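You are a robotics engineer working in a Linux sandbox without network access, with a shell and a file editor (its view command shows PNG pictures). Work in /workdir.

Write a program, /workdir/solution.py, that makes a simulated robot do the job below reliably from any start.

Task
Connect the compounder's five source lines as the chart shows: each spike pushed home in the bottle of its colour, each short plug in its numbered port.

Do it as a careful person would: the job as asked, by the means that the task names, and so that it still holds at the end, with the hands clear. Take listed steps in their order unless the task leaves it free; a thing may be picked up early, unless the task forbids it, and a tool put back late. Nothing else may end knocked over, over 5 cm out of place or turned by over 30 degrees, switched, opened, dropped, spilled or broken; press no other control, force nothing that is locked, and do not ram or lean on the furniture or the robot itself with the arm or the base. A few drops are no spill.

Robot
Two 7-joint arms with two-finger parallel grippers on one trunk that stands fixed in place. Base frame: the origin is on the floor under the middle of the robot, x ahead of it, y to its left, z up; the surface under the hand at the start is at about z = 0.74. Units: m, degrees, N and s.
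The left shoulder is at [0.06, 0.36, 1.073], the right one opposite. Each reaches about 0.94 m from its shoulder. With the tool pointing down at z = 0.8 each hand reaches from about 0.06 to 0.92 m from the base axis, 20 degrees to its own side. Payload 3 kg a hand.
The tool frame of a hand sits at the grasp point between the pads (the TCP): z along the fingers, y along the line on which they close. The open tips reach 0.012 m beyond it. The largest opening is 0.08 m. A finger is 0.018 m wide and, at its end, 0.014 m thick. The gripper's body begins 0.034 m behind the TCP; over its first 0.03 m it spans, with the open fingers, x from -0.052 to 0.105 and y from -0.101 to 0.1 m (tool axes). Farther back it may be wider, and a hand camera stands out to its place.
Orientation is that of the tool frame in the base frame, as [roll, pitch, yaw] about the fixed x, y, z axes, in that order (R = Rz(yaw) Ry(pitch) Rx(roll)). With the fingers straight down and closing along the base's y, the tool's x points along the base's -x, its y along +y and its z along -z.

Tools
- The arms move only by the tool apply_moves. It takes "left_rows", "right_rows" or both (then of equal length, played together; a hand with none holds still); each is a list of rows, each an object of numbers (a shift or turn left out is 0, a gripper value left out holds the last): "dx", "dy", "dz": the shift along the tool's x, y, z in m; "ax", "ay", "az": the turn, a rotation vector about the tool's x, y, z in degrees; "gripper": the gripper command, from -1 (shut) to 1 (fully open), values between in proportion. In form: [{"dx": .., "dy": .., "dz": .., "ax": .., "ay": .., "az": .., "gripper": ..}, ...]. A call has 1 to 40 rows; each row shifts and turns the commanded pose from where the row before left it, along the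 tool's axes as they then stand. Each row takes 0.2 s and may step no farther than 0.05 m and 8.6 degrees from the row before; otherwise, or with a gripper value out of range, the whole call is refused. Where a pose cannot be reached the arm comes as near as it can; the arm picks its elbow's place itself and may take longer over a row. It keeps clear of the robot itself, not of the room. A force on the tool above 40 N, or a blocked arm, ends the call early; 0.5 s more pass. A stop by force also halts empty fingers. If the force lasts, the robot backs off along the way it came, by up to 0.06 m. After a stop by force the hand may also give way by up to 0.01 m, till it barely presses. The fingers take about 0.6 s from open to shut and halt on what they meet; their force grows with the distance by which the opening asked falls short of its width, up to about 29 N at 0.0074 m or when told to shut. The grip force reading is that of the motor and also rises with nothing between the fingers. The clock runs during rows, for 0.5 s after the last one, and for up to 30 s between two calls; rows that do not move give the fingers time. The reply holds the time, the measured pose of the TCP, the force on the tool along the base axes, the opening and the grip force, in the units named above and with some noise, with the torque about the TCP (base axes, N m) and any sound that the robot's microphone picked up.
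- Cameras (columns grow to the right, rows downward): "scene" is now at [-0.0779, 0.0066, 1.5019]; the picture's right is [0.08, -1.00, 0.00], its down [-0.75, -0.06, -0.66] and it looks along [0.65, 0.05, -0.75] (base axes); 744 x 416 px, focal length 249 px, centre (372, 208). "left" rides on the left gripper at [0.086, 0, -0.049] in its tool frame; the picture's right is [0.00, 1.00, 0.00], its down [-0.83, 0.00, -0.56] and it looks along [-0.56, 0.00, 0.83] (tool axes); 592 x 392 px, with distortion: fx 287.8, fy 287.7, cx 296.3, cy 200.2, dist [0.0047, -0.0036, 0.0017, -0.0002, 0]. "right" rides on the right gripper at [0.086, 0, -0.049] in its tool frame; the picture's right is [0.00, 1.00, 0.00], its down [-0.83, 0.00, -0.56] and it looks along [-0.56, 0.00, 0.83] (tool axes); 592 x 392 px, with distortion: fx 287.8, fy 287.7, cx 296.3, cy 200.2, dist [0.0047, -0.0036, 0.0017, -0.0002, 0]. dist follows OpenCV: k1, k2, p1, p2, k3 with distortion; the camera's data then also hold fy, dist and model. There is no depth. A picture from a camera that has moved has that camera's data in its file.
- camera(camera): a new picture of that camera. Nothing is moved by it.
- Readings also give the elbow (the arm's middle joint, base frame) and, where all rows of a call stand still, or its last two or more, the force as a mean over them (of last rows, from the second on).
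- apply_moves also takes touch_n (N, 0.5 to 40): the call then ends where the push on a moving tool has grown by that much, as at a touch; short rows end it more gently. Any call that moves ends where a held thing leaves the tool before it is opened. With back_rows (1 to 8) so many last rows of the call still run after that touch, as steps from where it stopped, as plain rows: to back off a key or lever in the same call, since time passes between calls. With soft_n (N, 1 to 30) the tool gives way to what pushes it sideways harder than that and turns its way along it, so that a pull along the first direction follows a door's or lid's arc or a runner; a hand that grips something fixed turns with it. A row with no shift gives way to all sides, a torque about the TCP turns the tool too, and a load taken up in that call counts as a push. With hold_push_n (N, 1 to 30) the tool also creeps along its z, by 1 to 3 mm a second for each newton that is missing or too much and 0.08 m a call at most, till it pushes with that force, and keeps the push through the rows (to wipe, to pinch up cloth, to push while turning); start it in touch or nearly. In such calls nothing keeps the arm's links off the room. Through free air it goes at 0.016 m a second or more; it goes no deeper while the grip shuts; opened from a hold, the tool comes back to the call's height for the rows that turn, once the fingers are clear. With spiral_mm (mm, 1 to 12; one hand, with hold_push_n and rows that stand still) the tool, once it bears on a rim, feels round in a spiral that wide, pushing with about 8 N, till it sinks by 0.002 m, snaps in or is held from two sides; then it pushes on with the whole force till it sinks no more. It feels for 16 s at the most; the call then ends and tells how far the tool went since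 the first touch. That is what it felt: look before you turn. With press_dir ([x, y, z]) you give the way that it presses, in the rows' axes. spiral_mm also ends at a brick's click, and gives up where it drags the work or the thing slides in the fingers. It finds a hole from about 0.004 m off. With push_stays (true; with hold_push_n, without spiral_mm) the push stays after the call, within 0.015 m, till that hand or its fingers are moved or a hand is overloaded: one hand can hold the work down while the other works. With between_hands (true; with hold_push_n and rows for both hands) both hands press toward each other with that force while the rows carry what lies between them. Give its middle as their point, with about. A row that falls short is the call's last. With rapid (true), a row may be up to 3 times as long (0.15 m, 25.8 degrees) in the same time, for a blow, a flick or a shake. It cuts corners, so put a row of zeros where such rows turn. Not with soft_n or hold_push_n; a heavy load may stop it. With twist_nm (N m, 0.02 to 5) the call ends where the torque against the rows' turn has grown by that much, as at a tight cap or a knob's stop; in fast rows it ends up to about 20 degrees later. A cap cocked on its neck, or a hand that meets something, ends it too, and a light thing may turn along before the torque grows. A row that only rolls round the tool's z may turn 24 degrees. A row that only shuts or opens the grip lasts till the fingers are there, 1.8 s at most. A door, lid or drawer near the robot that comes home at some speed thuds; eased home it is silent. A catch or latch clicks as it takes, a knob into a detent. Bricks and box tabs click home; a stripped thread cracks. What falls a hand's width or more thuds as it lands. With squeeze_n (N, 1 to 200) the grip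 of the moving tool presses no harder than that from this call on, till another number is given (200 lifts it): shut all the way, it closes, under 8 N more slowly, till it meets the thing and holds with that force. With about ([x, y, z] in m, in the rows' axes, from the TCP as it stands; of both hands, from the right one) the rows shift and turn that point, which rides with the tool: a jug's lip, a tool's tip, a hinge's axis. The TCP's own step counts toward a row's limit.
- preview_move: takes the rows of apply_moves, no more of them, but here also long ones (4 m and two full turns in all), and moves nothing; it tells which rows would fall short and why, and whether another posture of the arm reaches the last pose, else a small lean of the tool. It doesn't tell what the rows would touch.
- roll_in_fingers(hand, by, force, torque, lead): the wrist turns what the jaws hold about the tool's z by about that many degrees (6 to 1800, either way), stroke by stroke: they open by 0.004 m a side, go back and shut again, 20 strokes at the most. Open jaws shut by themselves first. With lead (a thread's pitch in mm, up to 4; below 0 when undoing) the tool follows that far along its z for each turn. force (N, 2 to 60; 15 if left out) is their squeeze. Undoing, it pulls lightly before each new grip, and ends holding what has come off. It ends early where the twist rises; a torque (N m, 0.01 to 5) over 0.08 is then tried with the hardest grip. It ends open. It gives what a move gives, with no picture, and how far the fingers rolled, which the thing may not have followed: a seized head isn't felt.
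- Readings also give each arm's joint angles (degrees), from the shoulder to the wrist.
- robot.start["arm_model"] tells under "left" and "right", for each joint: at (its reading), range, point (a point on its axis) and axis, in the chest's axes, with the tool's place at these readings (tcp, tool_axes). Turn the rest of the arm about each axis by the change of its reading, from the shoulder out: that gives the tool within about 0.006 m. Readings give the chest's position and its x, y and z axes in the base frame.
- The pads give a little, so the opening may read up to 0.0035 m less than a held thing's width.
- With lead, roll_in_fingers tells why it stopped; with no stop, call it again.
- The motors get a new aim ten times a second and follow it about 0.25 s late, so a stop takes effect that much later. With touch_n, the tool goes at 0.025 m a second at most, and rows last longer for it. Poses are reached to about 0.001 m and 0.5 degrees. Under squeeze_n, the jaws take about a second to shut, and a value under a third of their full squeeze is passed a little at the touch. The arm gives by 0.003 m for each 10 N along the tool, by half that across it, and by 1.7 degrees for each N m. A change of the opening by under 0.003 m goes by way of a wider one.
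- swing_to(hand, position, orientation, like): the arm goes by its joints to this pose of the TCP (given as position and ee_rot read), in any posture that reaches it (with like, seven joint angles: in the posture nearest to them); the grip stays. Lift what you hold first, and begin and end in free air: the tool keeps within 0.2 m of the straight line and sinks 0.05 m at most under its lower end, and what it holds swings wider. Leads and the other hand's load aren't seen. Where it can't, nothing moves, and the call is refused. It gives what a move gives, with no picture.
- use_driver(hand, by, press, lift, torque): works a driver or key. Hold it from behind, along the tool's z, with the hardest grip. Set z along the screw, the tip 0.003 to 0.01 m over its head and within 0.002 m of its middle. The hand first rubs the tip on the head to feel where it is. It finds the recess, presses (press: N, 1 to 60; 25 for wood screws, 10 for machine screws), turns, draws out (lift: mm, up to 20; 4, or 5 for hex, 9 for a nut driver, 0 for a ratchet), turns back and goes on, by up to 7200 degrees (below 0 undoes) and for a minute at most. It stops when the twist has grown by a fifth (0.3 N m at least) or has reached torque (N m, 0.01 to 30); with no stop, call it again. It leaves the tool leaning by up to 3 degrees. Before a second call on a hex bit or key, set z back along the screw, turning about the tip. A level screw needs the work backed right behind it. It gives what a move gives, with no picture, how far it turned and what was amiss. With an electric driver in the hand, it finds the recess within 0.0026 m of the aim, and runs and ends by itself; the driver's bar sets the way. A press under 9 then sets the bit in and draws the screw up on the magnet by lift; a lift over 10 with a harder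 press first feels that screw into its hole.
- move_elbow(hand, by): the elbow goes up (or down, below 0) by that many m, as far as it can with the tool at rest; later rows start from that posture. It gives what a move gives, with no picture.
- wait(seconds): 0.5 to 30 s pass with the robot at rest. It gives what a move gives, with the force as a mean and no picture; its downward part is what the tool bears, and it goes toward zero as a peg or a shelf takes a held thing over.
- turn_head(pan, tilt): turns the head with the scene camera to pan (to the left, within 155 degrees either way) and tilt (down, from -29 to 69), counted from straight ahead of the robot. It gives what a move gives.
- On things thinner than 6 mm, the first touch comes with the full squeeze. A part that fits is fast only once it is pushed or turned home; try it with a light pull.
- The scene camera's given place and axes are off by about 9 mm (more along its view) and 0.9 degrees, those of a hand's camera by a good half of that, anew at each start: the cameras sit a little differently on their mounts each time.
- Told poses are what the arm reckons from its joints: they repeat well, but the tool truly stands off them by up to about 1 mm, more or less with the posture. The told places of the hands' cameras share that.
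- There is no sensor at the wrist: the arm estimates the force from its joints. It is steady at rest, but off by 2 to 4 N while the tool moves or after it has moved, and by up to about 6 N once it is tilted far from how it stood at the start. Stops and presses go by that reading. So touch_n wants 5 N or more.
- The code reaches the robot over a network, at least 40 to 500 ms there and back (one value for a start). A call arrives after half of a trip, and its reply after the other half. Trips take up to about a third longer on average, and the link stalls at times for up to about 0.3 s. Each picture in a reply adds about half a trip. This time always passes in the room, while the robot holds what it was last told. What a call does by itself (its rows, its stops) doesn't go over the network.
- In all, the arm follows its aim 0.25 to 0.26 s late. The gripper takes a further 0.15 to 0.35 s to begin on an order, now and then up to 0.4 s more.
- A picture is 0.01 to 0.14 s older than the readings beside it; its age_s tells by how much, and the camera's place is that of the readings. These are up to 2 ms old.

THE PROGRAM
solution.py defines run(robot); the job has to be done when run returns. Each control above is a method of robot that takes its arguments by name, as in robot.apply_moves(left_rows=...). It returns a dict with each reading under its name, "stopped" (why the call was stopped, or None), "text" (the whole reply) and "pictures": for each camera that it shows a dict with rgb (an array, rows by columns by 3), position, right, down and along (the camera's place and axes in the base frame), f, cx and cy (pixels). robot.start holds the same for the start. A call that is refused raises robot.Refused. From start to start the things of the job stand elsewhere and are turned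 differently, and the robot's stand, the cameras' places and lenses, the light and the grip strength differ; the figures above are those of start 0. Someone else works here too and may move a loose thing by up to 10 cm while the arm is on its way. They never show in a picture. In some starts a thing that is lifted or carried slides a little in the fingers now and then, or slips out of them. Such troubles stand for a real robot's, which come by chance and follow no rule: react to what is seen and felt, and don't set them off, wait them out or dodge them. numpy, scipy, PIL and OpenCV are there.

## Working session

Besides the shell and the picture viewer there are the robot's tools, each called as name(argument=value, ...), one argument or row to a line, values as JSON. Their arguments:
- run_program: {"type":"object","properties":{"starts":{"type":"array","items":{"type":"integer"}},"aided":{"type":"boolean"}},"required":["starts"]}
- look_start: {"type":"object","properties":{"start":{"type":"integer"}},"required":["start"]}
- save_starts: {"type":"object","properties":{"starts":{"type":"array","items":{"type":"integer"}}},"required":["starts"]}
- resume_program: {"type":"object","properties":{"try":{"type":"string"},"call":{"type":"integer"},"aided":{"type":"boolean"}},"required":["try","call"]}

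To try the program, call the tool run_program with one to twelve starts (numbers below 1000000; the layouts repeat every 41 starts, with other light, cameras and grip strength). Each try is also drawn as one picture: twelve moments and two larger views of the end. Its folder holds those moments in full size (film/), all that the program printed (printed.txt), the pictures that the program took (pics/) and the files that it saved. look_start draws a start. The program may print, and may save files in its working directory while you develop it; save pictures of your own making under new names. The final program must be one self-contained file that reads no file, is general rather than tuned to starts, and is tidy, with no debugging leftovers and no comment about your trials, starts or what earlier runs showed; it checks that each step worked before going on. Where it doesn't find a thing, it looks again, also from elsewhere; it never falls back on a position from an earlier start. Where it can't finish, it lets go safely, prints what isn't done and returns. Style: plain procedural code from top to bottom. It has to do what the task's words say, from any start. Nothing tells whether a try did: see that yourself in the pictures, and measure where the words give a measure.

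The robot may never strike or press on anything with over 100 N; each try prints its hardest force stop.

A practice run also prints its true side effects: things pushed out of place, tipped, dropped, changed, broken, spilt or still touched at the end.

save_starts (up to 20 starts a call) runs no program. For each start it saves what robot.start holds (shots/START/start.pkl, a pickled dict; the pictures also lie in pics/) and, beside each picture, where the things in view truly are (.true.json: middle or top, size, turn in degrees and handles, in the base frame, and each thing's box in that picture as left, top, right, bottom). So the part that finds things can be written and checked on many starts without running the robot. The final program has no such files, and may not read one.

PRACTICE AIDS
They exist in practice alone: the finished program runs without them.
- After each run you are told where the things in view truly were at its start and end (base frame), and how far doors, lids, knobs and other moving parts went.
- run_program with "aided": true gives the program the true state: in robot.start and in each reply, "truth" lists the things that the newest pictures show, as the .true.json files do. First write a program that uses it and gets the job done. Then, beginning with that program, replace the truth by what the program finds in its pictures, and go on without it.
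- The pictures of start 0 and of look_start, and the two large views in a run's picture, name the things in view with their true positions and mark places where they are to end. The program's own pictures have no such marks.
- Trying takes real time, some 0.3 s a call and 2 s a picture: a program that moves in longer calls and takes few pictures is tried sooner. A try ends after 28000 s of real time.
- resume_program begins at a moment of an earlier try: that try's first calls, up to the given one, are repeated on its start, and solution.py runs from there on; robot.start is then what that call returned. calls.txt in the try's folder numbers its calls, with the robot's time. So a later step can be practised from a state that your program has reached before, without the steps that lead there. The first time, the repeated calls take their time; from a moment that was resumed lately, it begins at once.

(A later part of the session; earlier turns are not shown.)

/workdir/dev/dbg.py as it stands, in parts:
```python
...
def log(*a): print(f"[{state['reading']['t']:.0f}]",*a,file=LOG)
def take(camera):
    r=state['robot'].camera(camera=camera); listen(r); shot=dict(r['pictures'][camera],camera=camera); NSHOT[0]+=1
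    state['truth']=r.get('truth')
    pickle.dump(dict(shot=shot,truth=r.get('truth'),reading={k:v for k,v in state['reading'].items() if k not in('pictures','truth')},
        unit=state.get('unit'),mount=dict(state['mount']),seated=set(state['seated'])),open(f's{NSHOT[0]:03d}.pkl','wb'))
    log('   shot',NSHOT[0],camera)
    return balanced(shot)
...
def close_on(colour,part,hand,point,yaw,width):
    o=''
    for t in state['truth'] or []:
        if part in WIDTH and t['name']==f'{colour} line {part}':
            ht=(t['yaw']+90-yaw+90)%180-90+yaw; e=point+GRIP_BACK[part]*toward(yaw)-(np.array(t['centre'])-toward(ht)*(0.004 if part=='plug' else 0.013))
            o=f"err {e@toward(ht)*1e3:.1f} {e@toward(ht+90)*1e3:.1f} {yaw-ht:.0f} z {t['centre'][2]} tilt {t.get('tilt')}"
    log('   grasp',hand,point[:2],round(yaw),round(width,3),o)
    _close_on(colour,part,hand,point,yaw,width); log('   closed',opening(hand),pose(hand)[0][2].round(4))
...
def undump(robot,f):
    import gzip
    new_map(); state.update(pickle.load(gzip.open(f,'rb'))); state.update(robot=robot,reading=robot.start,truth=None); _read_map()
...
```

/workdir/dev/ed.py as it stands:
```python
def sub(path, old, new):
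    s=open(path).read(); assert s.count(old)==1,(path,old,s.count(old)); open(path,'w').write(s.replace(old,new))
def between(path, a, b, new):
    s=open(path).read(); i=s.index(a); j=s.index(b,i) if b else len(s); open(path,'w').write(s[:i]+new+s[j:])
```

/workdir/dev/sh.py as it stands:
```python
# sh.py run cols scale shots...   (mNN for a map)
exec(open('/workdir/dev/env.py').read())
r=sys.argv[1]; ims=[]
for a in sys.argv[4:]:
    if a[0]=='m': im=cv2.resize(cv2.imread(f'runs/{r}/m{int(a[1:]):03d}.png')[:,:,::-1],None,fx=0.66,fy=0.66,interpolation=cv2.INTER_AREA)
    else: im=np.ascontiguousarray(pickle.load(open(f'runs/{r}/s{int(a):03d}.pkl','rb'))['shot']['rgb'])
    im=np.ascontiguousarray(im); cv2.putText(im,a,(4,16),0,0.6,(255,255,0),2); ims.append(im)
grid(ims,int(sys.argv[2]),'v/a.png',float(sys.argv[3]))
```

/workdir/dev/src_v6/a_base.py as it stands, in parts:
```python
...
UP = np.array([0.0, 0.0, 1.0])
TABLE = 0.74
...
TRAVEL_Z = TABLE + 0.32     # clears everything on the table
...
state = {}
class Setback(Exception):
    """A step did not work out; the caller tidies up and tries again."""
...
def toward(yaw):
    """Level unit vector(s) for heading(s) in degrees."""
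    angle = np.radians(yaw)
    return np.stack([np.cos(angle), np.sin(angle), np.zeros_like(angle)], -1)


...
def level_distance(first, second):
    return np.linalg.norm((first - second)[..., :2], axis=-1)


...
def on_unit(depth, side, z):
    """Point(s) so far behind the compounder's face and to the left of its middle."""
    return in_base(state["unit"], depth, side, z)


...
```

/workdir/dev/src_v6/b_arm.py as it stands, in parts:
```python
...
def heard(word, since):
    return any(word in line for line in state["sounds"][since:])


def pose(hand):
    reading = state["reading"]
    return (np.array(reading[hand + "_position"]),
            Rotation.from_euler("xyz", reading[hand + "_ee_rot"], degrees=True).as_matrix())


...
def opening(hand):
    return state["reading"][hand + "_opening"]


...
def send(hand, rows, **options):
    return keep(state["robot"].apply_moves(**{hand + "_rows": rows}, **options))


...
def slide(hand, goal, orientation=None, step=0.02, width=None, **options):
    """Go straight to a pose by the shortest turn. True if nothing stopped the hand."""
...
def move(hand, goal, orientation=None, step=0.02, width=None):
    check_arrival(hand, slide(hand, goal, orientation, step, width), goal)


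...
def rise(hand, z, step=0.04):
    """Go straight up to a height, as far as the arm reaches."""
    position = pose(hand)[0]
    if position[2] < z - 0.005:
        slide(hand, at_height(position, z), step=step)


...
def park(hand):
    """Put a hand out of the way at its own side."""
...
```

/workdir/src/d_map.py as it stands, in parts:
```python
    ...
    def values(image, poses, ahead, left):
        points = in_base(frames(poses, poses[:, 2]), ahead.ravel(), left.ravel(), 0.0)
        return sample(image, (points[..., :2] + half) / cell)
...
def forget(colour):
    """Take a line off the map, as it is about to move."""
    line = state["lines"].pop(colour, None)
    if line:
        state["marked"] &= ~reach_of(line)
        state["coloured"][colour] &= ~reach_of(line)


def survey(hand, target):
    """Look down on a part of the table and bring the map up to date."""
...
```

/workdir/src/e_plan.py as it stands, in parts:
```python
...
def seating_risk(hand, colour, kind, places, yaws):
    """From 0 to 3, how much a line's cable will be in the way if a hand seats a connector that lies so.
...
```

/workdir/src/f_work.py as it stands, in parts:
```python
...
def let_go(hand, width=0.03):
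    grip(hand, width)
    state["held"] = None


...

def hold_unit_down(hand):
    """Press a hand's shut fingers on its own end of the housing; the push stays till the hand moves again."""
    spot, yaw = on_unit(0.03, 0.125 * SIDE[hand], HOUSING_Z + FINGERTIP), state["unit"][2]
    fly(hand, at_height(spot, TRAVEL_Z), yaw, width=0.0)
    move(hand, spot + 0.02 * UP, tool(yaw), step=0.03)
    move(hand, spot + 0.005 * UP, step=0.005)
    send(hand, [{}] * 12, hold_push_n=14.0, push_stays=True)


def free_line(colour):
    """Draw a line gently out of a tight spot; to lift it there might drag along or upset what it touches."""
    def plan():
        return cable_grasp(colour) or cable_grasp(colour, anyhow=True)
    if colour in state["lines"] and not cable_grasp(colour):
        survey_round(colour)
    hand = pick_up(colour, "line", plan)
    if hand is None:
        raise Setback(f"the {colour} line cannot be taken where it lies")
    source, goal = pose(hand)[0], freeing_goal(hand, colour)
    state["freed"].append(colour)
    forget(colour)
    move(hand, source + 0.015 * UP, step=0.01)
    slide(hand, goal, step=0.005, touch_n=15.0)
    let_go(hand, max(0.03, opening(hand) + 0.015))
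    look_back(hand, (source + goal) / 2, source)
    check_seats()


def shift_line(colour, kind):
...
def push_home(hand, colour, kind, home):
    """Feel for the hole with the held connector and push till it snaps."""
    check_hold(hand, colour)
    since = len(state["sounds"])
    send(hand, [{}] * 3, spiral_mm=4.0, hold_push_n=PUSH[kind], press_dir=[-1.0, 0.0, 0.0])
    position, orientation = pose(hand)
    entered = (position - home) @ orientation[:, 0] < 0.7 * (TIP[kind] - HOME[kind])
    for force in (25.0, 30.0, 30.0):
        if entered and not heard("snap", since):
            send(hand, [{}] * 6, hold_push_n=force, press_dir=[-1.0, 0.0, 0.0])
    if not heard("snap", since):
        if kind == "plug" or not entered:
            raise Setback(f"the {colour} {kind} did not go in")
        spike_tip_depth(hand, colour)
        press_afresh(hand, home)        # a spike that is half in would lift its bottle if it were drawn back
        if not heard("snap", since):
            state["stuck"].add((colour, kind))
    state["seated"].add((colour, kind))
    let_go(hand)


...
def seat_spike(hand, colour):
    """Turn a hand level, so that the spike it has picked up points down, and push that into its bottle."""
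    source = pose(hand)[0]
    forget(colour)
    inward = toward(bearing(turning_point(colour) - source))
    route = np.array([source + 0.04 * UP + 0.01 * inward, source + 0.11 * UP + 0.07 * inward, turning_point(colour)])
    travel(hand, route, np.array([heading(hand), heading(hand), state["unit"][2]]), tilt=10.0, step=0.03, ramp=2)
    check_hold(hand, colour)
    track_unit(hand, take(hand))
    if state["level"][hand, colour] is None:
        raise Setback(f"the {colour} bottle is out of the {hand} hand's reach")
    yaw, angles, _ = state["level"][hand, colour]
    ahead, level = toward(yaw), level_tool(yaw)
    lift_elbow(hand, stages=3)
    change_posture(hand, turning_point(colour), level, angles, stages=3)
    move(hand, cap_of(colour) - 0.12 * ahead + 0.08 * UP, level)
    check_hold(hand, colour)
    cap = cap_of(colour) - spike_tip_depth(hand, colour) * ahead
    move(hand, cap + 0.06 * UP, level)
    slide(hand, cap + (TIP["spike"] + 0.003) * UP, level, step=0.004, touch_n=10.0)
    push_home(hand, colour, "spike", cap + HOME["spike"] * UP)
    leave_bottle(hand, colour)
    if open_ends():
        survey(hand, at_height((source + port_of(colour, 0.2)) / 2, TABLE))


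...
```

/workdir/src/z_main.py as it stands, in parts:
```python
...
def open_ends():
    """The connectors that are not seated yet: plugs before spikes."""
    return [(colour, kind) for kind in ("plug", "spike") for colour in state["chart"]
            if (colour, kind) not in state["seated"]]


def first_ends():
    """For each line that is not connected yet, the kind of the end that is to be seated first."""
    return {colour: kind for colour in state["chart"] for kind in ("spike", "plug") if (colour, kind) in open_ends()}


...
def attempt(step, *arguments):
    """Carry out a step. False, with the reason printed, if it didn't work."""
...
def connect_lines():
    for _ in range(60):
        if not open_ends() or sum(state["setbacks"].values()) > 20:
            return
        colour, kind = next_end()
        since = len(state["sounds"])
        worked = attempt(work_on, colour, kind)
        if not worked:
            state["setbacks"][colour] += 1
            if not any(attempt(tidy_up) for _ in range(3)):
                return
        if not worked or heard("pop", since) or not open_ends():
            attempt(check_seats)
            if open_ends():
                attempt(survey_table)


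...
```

```bash
cd /workdir; R=044_start26; grep -v shot runs/$R/log.txt | cut -c1-260; n=$(ls runs/$R/s*.pkl | wc -l); python dev/sh.py $R 2 1.2 $((n-8)) $((n-4)) $((n-2)) $((n-1))
```

```text
[104] round [ 0.6012 -0.1662  0.7645] [1.0, -1.7, 0.3] [0.4384 0.7404 1.1004] [0.5, 0.6, -0.4] 0.0029 ([0.698, 0.022, 0.815], -83.0) ([0.778, -0.099, 0.747], -123.0)
[115]    ! row 3 (left hand): the force on the tool passed its limit at 40 N (the readings are from a [] [ 0.6012 -0.1664  0.7644] [1.2, -2.3, 0.0]
[115] held [ 0.6012 -0.1664  0.7644] [1.2, -2.3, 0.0] [0.5774 0.2506 0.8153] [-1.6, -0.5, -1.2] 0.0029 ([0.698, 0.022, 0.815], -83.0) ([0.778, -0.099, 0.747], -123.0)
[118] pull [ 0.6029 -0.1756  0.7639] [0.1, 6.4, -0.8] [0.5779 0.2509 0.8148] [-1.0, 0.2, -0.4] 0.0029 ([0.698, 0.022, 0.815], -83.0) ([0.778, -0.099, 0.747], -123.0)
[120] pull [ 0.6034 -0.185   0.7645] [0.3, 11.3, -2.1] [0.5779 0.251  0.8148] [-1.1, 0.3, -0.5] 0.0031 ([0.698, 0.022, 0.815], -83.0) ([0.778, -0.099, 0.747], -123.0)
[123] pull [ 0.6051 -0.191   0.7653] [-0.3, 21.7, -2.4] [0.578  0.2512 0.8148] [-1.1, 0.3, -1.0] 0.0031 ([0.7, 0.022, 0.815], -83.0) ([0.778, -0.099, 0.747], -123.0)
[125] pull [ 0.6056 -0.2021  0.7648] [0.2, 23.3, -1.2] [0.578  0.2512 0.8148] [-0.8, 0.5, -0.3] 0.0031 ([0.705, 0.019, 0.815], -81.0) ([0.778, -0.1, 0.747], -123.0)
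[127] pull [ 0.6075 -0.2138  0.7649] [2.3, 26.1, -2.0] [0.578  0.2513 0.8147] [-1.0, 1.4, -0.5] 0.0031 ([0.709, 0.015, 0.815], -80.0) ([0.779, -0.1, 0.747], -123.0)
[130] pull [ 0.6089 -0.2256  0.7649] [1.9, 25.1, -1.2] [0.5779 0.2511 0.8147] [-3.1, -0.2, 0.4] 0.0029 ([0.713, 0.01, 0.815], -78.0) ([0.779, -0.101, 0.747], -123.0)
[132] pull [ 0.6112 -0.2369  0.7652] [1.6, 25.4, -2.9] [0.5781 0.2512 0.8146] [-0.4, 0.7, -1.0] 0.0029 ([0.716, 0.004, 0.815], -77.0) ([0.78, -0.102, 0.747], -123.0)
[134] pull [ 0.6122 -0.2491  0.765 ] [2.2, 24.6, -2.2] [0.578  0.2512 0.8144] [-0.5, 0.5, -1.2] 0.0029 ([0.719, -0.004, 0.815], -75.0) ([0.784, -0.104, 0.747], -120.0)
[136] pull [ 0.6138 -0.2607  0.7651] [4.0, 25.3, -1.9] [0.578  0.2512 0.8145] [-0.7, 0.5, -0.8] 0.0029 ([0.721, -0.012, 0.815], -74.0) ([0.787, -0.107, 0.747], -118.0)
[139] pull [ 0.616  -0.273   0.7648] [1.7, 25.9, -1.7] [0.578  0.2512 0.8145] [-1.1, 0.5, -0.7] 0.0029 ([0.723, -0.02, 0.815], -72.0) ([0.79, -0.111, 0.747], -115.0)
[141] pull [ 0.6177 -0.2848  0.7646] [2.2, 26.5, -3.0] [0.578  0.2512 0.8145] [-1.0, 0.7, -0.8] 0.0029 ([0.725, -0.029, 0.815], -70.0) ([0.793, -0.115, 0.747], -113.0)
[144] pull [ 0.619  -0.2968  0.7648] [3.3, 25.5, -1.9] [0.578  0.2512 0.8145] [-1.4, 0.6, -0.8] 0.0029 ([0.726, -0.038, 0.815], -69.0) ([0.796, -0.119, 0.747], -111.0)
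[146] pull [ 0.6204 -0.308   0.7646] [2.9, 26.8, -2.8] [0.578  0.2512 0.8145] [-1.3, 0.6, -0.3] 0.0029 None ([0.798, -0.123, 0.747], -109.0)
[148] pull [ 0.6219 -0.3196  0.7651] [2.2, 26.8, -1.5] [0.578  0.2512 0.8145] [-1.2, 0.8, -0.2] 0.0029 None ([0.8, -0.128, 0.747], -107.0)
[164] peel -110 0.402 [ 0.4946 -0.4176  0.7656] [10.4, 25.3, -1.3] [0.4402 0.7402 1.1009] [0.0, 0.4, -0.6] 0.0027 None ([0.736, -0.205, 0.753], -88.0)
[173] peel -130 0.457 [ 0.3384 -0.4101  0.7653] [3.0, -1.2, 0.3] [0.44   0.7396 1.1013] [-0.5, 0.3, 0.0] 0.0022 ([0.578, -0.229, 0.815], -82.0) ([0.635, -0.272, 0.757], -84.0)
[180] peel -150 0.445 [ 0.2306 -0.2945  0.7642] [19.3, 5.8, -1.3] [0.4405 0.7398 1.101 ] [-0.4, 0.5, -0.6] 0.0023 ([0.548, -0.235, 0.815], -89.0) ([0.598, -0.292, 0.751], -110.0)
[183] peel -170 0.445 [ 0.2306 -0.2945  0.7642] [18.9, 5.7, -0.8] [0.4405 0.7398 1.101 ] [-0.5, 0.2, -0.4] 0.0023 ([0.548, -0.235, 0.815], -89.0) ([0.598, -0.292, 0.751], -110.0)
[186] peel -190 0.445 [ 0.2306 -0.2945  0.7642] [18.8, 5.4, -0.7] [0.4405 0.7398 1.101 ] [-0.7, 0.2, -0.5] 0.0023 ([0.548, -0.235, 0.815], -89.0) ([0.598, -0.292, 0.751], -110.0)
[189] peel -210 0.445 [ 0.2305 -0.2945  0.7642] [18.6, 5.7, -0.8] [0.4405 0.7397 1.101 ] [-0.5, 0.2, -0.3] 0.0023 ([0.548, -0.235, 0.815], -89.0) ([0.598, -0.292, 0.751], -110.0)
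```

View /workdir/v/a.png

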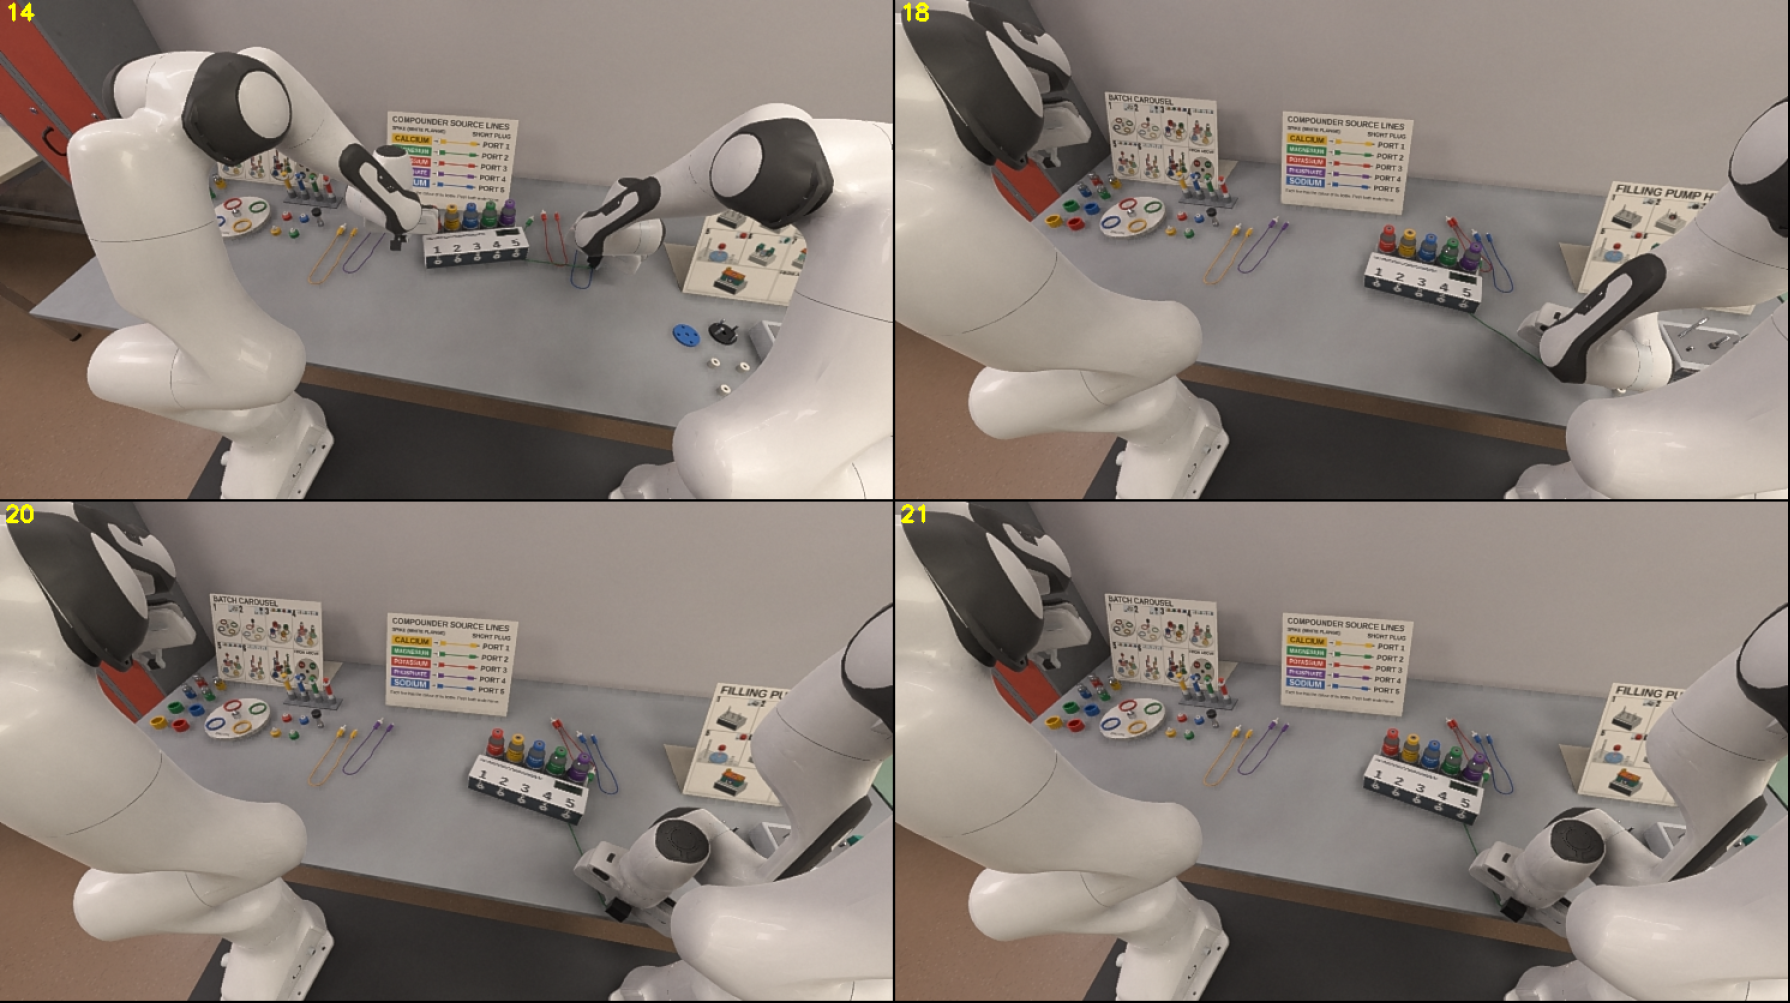

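```bash
cd /workdir; cat > /tmp/p5.py <<'E'
exec(open('/workdir/dev/ed.py').read())
F='/workdir/src/f_work.py'
sub(F,'''    move(hand, spot + 0.005 * UP, step=0.005)
    send(hand, [{}] * 12, hold_push_n=14.0, push_stays=True)''','''    move(hand, spot + 0.005 * UP, step=0.005)
    slide(hand, spot - 0.005 * UP, step=0.0006, touch_n=6.0)
    send(hand, [{}] * 6, hold_push_n=14.0, push_stays=True)''')
E
python /tmp/p5.py
cat > dev/e27.py <<'E'
def tell(tag,hand):
    take('scene'); T={t['name']:t for t in state['truth']}
    g=lambda n:(T[n]['centre'],T[n].get('yaw')) if n in T else None
    log(tag,pose(hand)[0],state['reading'][hand+'_force'],pose('left')[0],state['reading']['left_force'],opening(hand),g('phosphate bottle'),g('green line spike'))
    return 'phosphate bottle' in T and np.hypot(T['phosphate bottle']['centre'][0]-0.698,T['phosphate bottle']['centre'][1]-0.022)>0.012
def run(robot):
    undump(robot,'/workdir/runs/042_start26/d0098held.pkz'); colour='green'; hand='right'
    source = pose(hand)[0]
    move(hand, source + 0.01 * UP, step=0.01)
    out=toward(state['unit'][2]-90); e=on_unit(0.005,-0.15,source[2]+0.01); r=level_distance(source,e)
    slide(hand,e+(r-0.01)*out,step=0.01); tell('round',hand)
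    hold_unit_down('left'); tell('held',hand)
    for i in range(10):
        ok=slide(hand,pose(hand)[0]+0.012*out,step=0.002)
        if tell('pull',hand) or not ok: break
    slide(hand,pose(hand)[0]-0.025*out,step=0.005)
    rise('left',TRAVEL_Z); park('left')
    for a in (-120,-150,-180,-210,-240):
        r=level_distance(pose(hand)[0],e)
        slide(hand,e+(r-0.02)*toward(state['unit'][2]+a),step=0.012)
        slide(hand,pose(hand)[0]+0.1*toward(state['unit'][2]+a),step=0.004,touch_n=12.0); tell(f'peel {a} {level_distance(pose(hand)[0],e):.3f}',hand)
    let_go(hand); survey(hand,on_unit(-0.05,-0.15,TABLE)); tell('end',hand)
E
sh dev/build.sh dev/e27.py
```

```text
(no output)
```

resume_program(
  try="042_start26",
  call=50,
  aided=true,
)

```text
start 26: the program ran to its end; ended at 179 s after 42 calls; force stops 1, the hardest at 40 N; side effects: none; picture: runs/045_start26/film.png
truly, at the start (base frame, m): red source line middle [0.704, -0.196, 0.743]; red line spike middle [0.831, -0.162, 0.747], turned -85.0 degrees; red line plug middle [0.833, -0.206, 0.746], turned -85.0 degrees; yellow source line middle [0.519, 0.471, 0.743]; yellow line spike middle [0.65, 0.481, 0.747], turned -95.0 degrees; yellow line plug middle [0.643, 0.438, 0.746], turned -95.0 degrees; blue source line middle [0.628, -0.273, 0.743]; blue line spike middle [0.759, -0.275, 0.747], turned -101.0 degrees; blue line plug middle [0.748, -0.318, 0.746], turned -101.0 degrees; green source line middle [0.657, -0.047, 0.743]; green line spike middle [0.778, -0.099, 0.747], turned -123.0 degrees; green line plug middle [0.751, -0.135, 0.746], turned -123.0 degrees; purple source line middle [0.573, 0.381, 0.743]; purple line spike middle [0.704,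 0.374, 0.747], turned -103.0 degrees; purple line plug middle [0.691, 0.331, 0.746], turned -103.0 degrees; potassium bottle middle [0.672, 0.249, 0.814], turned -83.0 degrees
truly, at the end (base frame, m): red source line middle [0.704, -0.196, 0.743]; red line spike middle [0.831, -0.162, 0.747], turned -85.0 degrees; red line plug middle [0.833, -0.206, 0.746], turned -85.0 degrees; yellow source line middle [0.519, 0.471, 0.743]; yellow line spike middle [0.65, 0.481, 0.747], turned -95.0 degrees; yellow line plug middle [0.643, 0.438, 0.746], turned -95.0 degrees; blue source line middle [0.628, -0.273, 0.743]; blue line spike middle [0.759, -0.275, 0.747], turned -101.0 degrees; blue line plug middle [0.748, -0.318, 0.746], turned -101.0 degrees; green source line middle [0.573, 0.034, 0.743]; green line spike middle [0.765, -0.092, 0.747], turned -119.0 degrees; green line plug middle [0.473, 0.074, 0.746], turned -152.0 degrees; purple source line middle [0.573, 0.381, 0.743]; purple line spike middle [0.704, 0.374, 0.747], turned -103.0 degrees; purple line plug middle [0.691, 0.331, 0.746], turned -103.0 degrees; phosphate bottle middle [0.691, 0.019, 0.815], turned -85.0 degrees
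```

```bash
cd /workdir; R=045_start26; grep -v shot runs/$R/log.txt | cut -c1-260; n=$(ls runs/$R/s*.pkl | wc -l); python dev/sh.py $R 2 1.2 $((n-7)) $((n-4)) $((n-2)) $((n-1))
```

```text
[104] round [ 0.6019 -0.1655  0.764 ] [1.7, -1.6, 0.6] [0.4382 0.7404 1.1005] [-0.3, 0.5, -0.6] 0.0029 ([0.698, 0.022, 0.815], -83.0) ([0.778, -0.099, 0.747], -123.0)
[118] held [ 0.6017 -0.1653  0.764 ] [1.9, -1.7, 0.0] [0.5783 0.2504 0.8146] [-6.7, 1.4, 14.4] 0.0029 ([0.698, 0.022, 0.815], -83.0) ([0.778, -0.099, 0.747], -123.0)
[120] pull [ 0.6027 -0.175   0.7641] [0.5, 4.4, -1.5] [0.5783 0.2504 0.8146] [-6.4, 1.1, 13.1] 0.0029 ([0.698, 0.022, 0.815], -83.0) ([0.778, -0.099, 0.747], -123.0)
[123] pull [ 0.604  -0.1847  0.764 ] [-0.4, 9.7, -0.4] [0.5783 0.2504 0.8146] [-6.7, 1.3, 14.4] 0.0031 ([0.698, 0.022, 0.815], -83.0) ([0.778, -0.099, 0.747], -123.0)
[126] pull [ 0.6042 -0.188   0.7644] [-0.2, 24.8, -1.5] [0.5784 0.2503 0.8146] [-6.6, 1.0, 14.6] 0.0031 ([0.699, 0.022, 0.815], -83.0) ([0.778, -0.099, 0.747], -123.0)
[128] pull [ 0.6058 -0.1979  0.7643] [0.3, 31.3, -2.2] [0.579  0.2492 0.8146] [-3.4, -1.6, 13.9] 0.0031 ([0.703, 0.022, 0.815], -82.0) ([0.778, -0.099, 0.747], -123.0)
[130]    ! row 4 (left hand): the force on the tool passed its limit at 40 N (the readings are from a [] [ 0.6073 -0.2005  0.7644] [0.8, 2.2, -0.2]
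[130] pull [ 0.6073 -0.2005  0.7644] [0.8, 2.2, -0.2] [0.5794 0.2485 0.8148] [-0.7, -1.4, 0.6] 0.0029 ([0.706, 0.02, 0.815], -81.0) ([0.778, -0.1, 0.747], -123.0)
[145] peel -120 0.168 [ 0.5187 -0.1804  0.765 ] [2.3, 2.5, 0.0] [0.4405 0.7393 1.1002] [-1.1, 1.1, 0.0] 0.0029 ([0.706, 0.02, 0.815], -81.0) ([0.778, -0.1, 0.747], -123.0)
[151] peel -150 0.164 [ 0.454  -0.1247  0.7646] [4.6, 1.3, -0.2] [0.4407 0.7389 1.1003] [-1.3, 1.3, 0.1] 0.0029 ([0.706, 0.02, 0.815], -81.0) ([0.778, -0.099, 0.747], -123.0)
[156] peel -180 0.163 [ 0.4234 -0.0447  0.7644] [4.0, -1.0, 0.7] [0.4406 0.739  1.1004] [0.0, 0.7, -0.3] 0.0029 ([0.706, 0.02, 0.815], -81.0) ([0.778, -0.099, 0.747], -124.0)
[162] peel -210 0.167 [0.4311 0.0386 0.7635] [2.8, -1.7, -1.2] [0.4405 0.739  1.1004] [-0.2, 0.6, -0.4] 0.0029 ([0.705, 0.02, 0.815], -81.0) ([0.777, -0.099, 0.747], -124.0)
[168] peel -240 0.176 [0.4803 0.1154 0.7641] [2.7, -2.0, 0.3] [0.4406 0.7389 1.1004] [-0.4, 0.6, -0.5] 0.0029 ([0.705, 0.02, 0.815], -82.0) ([0.777, -0.099, 0.747], -124.0)
[177] end [ 0.5498 -0.0329  1.0549] [0.6, -0.3, -0.4] [0.4404 0.7392 1.1003] [-0.6, 0.6, -0.8] 0.0796 ([0.691, 0.019, 0.815], -85.0) ([0.765, -0.092, 0.747], -119.0)
```

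View /workdir/v/a.png

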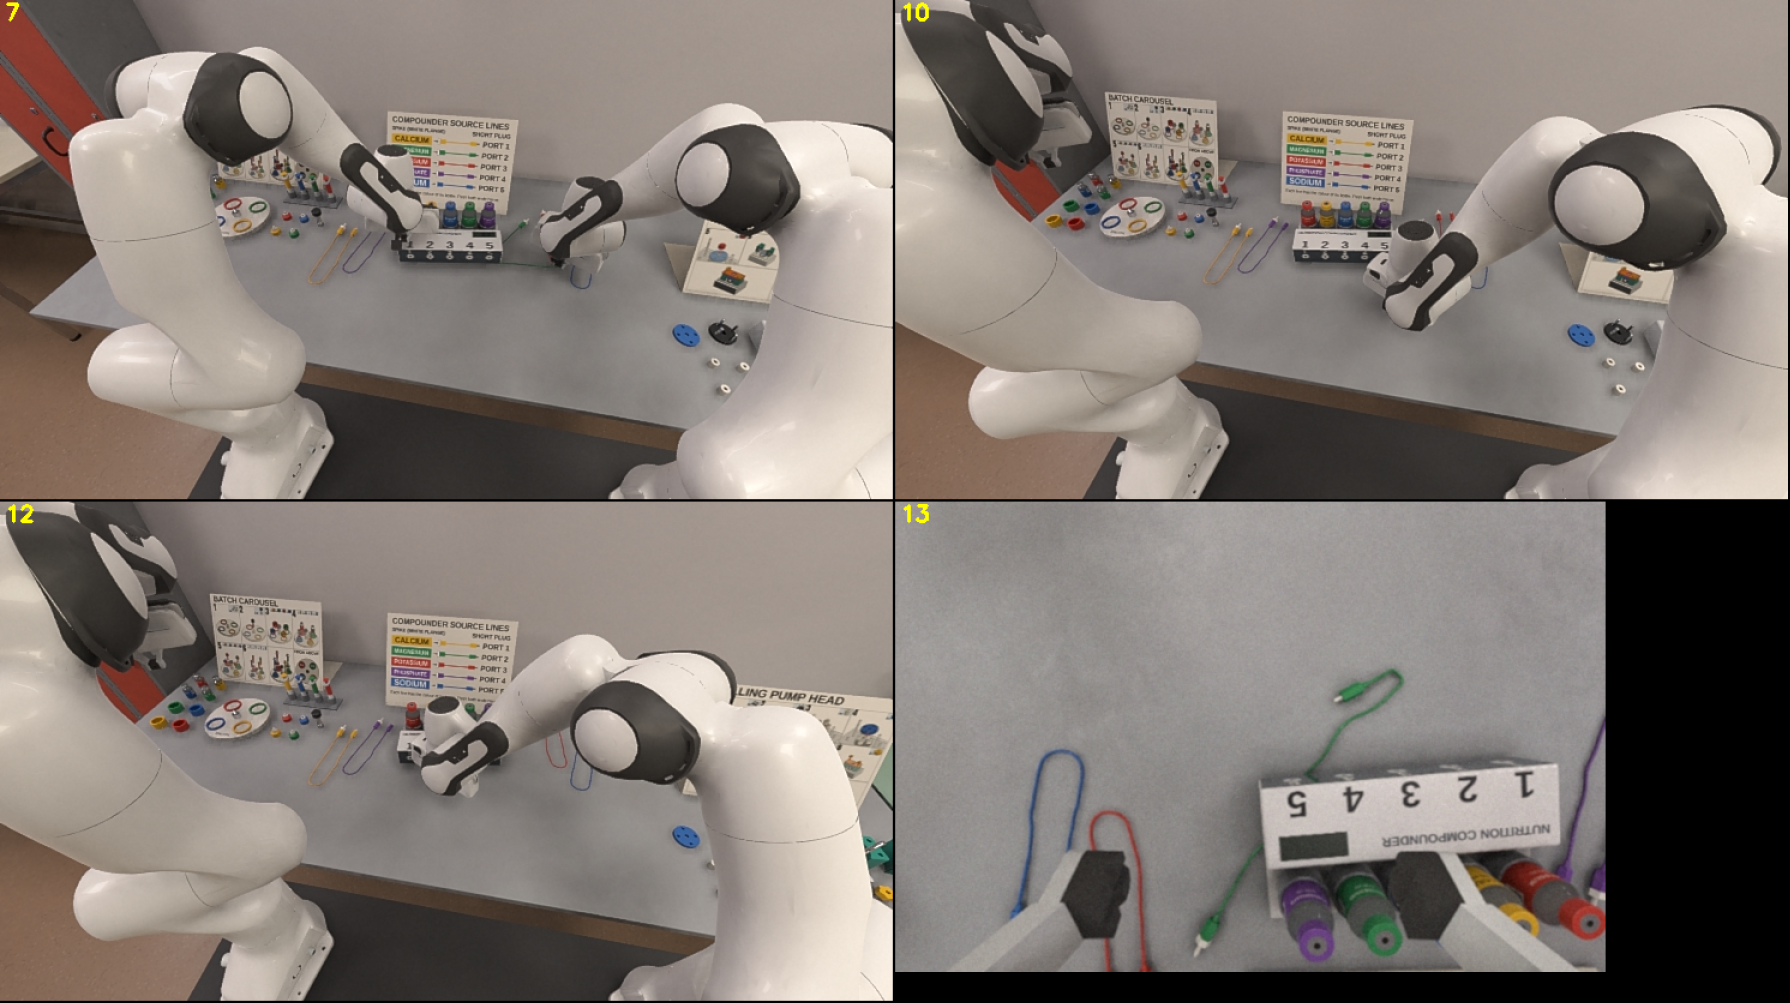

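```bash
cd /workdir; cat > /tmp/p6.py <<'E'
exec(open('/workdir/dev/ed.py').read())
F='/workdir/src/f_work.py'; Z='/workdir/src/z_main.py'
between(F,'def hold_unit_down(hand):','def free_line(colour):','')
sub(F,'''    state["freed"].append(colour)
    forget(colour)
    move(hand, source + 0.015 * UP, step=0.01)
    slide(hand, goal, step=0.005, touch_n=15.0)
    let_go(hand, max(0.03, opening(hand) + 0.015))
''','''    forget(colour)
    move(hand, source + 0.015 * UP, step=0.01)
    drawn = slide(hand, goal, step=0.005, touch_n=15.0)
    let_go(hand, max(0.03, opening(hand) + 0.015))
    if not drawn:
        raise Setback(f"the {colour} line is held fast")
    state["freed"].append(colour)
''')
sub(F,'''    state["seated"].add((colour, kind))
''','''    state["seated"].add((colour, kind))
    state["setbacks"][colour] = 0
''')
sub(F,'''    if open_ends():
        survey(''','''    if first_ends():
        survey(''')
sub(Z,'''    """For each line that is not connected yet, the kind of the end that is to be seated first."""
    return {colour: kind for colour in state["chart"] for kind in ("spike", "plug") if (colour, kind) in open_ends()}''','''    """For each line that is neither connected nor given up, the kind of the end that is to be seated first."""
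    return {colour: kind for colour in state["chart"] for kind in ("spike", "plug")
            if (colour, kind) in open_ends() and state["setbacks"][colour] < 9}''')
sub(Z,'''        if not open_ends() or sum(state["setbacks"].values()) > 20:''','''        if not first_ends():''')
sub(Z,'''heard("pop", since) or not open_ends():
            attempt(check_seats)
            if open_ends():''','''heard("pop", since) or not first_ends():
            attempt(check_seats)
            if first_ends():''')
sub('/workdir/dev/dbg.py',"""    log('   grasp',hand""","""    if part=='spike': o+=f' risk {seating_risk(hand,colour,part,point,yaw)}'
    log('   grasp',hand""")
E
python /tmp/p6.py; grep -h -A8 free_line runs/03[3-6]*/log.txt | grep -e free_line -e '!' | cut -c1-150 | head -30; sh dev/build.sh
```

```text
[395] free_line purple
[312] free_line purple
[312]   FAIL in free_line Setback the purple line cannot be taken where it lies [ 0.5998 -0.3707  1.0539] [ 0.3 19.1 -1.5 93.  -0.2 98.2 -1.3] 0.08
[338] free_line purple
[338]   FAIL in free_line Setback the purple line cannot be taken where it lies [0.4006 0.2674 1.0541] [ -2.1 -14.2  13.1 134.1   8.1  89.6   7.7] 0.0
[702] free_line purple
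[702]   FAIL in free_line Setback the purple line cannot be taken where it lies [0.436  0.2701 1.0526] [ 12.9  -7.9  -2.3 128.1   5.2  89.3   8.9] 0.0
[746] free_line purple
[746]   FAIL in free_line Setback the purple line cannot be taken where it lies [0.3994 0.2657 1.0535] [ 11.3 -13.9   0.6 134.3   6.3  89.2  10. ] 0.0
[794] free_line purple
[794]   FAIL in free_line Setback the purple line cannot be taken where it lies [0.3987 0.2684 1.052 ] [ 11.1 -14.3   0.6 134.9   5.9  88.6  10.1] 0.0
[841] free_line purple
[841]   FAIL in free_line Setback the purple line cannot be taken where it lies [0.3991 0.2672 1.0531] [  9.2 -14.1   2.4 134.7   6.4  89.    9.8] 0.0
[887] free_line purple
[887]   FAIL in free_line Setback the purple line cannot be taken where it lies [0.4    0.2675 1.0552] [  8.1 -14.    3.6 134.1   6.3  89.6   9.5] 0.0
[933] free_line purple
[933]   FAIL in free_line Setback the purple line cannot be taken where it lies [0.3988 0.2681 1.0529] [  7.4 -14.3   4.2 134.8   6.4  89.    9.5] 0.0
[982] free_line purple
[982]   FAIL in free_line Setback the purple line cannot be taken where it lies [0.3996 0.2662 1.0531] [  7.  -14.2   4.8 134.6   6.8  89.    9.2] 0.0
[1026] free_line purple
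[1026]   FAIL in free_line Setback the purple line cannot be taken where it lies [0.3986 0.2679 1.0521] [  6.5 -14.5   5.1 135.1   6.6  88.6   9.2] 0.
[1072] free_line purple
[1072]   FAIL in free_line Setback the purple line cannot be taken where it lies [0.4005 0.2646 1.0529] [  6.4 -13.9   5.3 134.4   7.1  89.    9.3] 0.
[408] free_line green
[429]    ! row 1 (right hand): the force on the tool passed its limit at 40 N (the readings are from  [] [ 0.8035 -0.0893  0.7528] [-0.6, -1.9, -0.6]
[171] free_line yellow
[116] free_line purple
[162] free_line purple
[192] free_line purple
[157] free_line yellow
```

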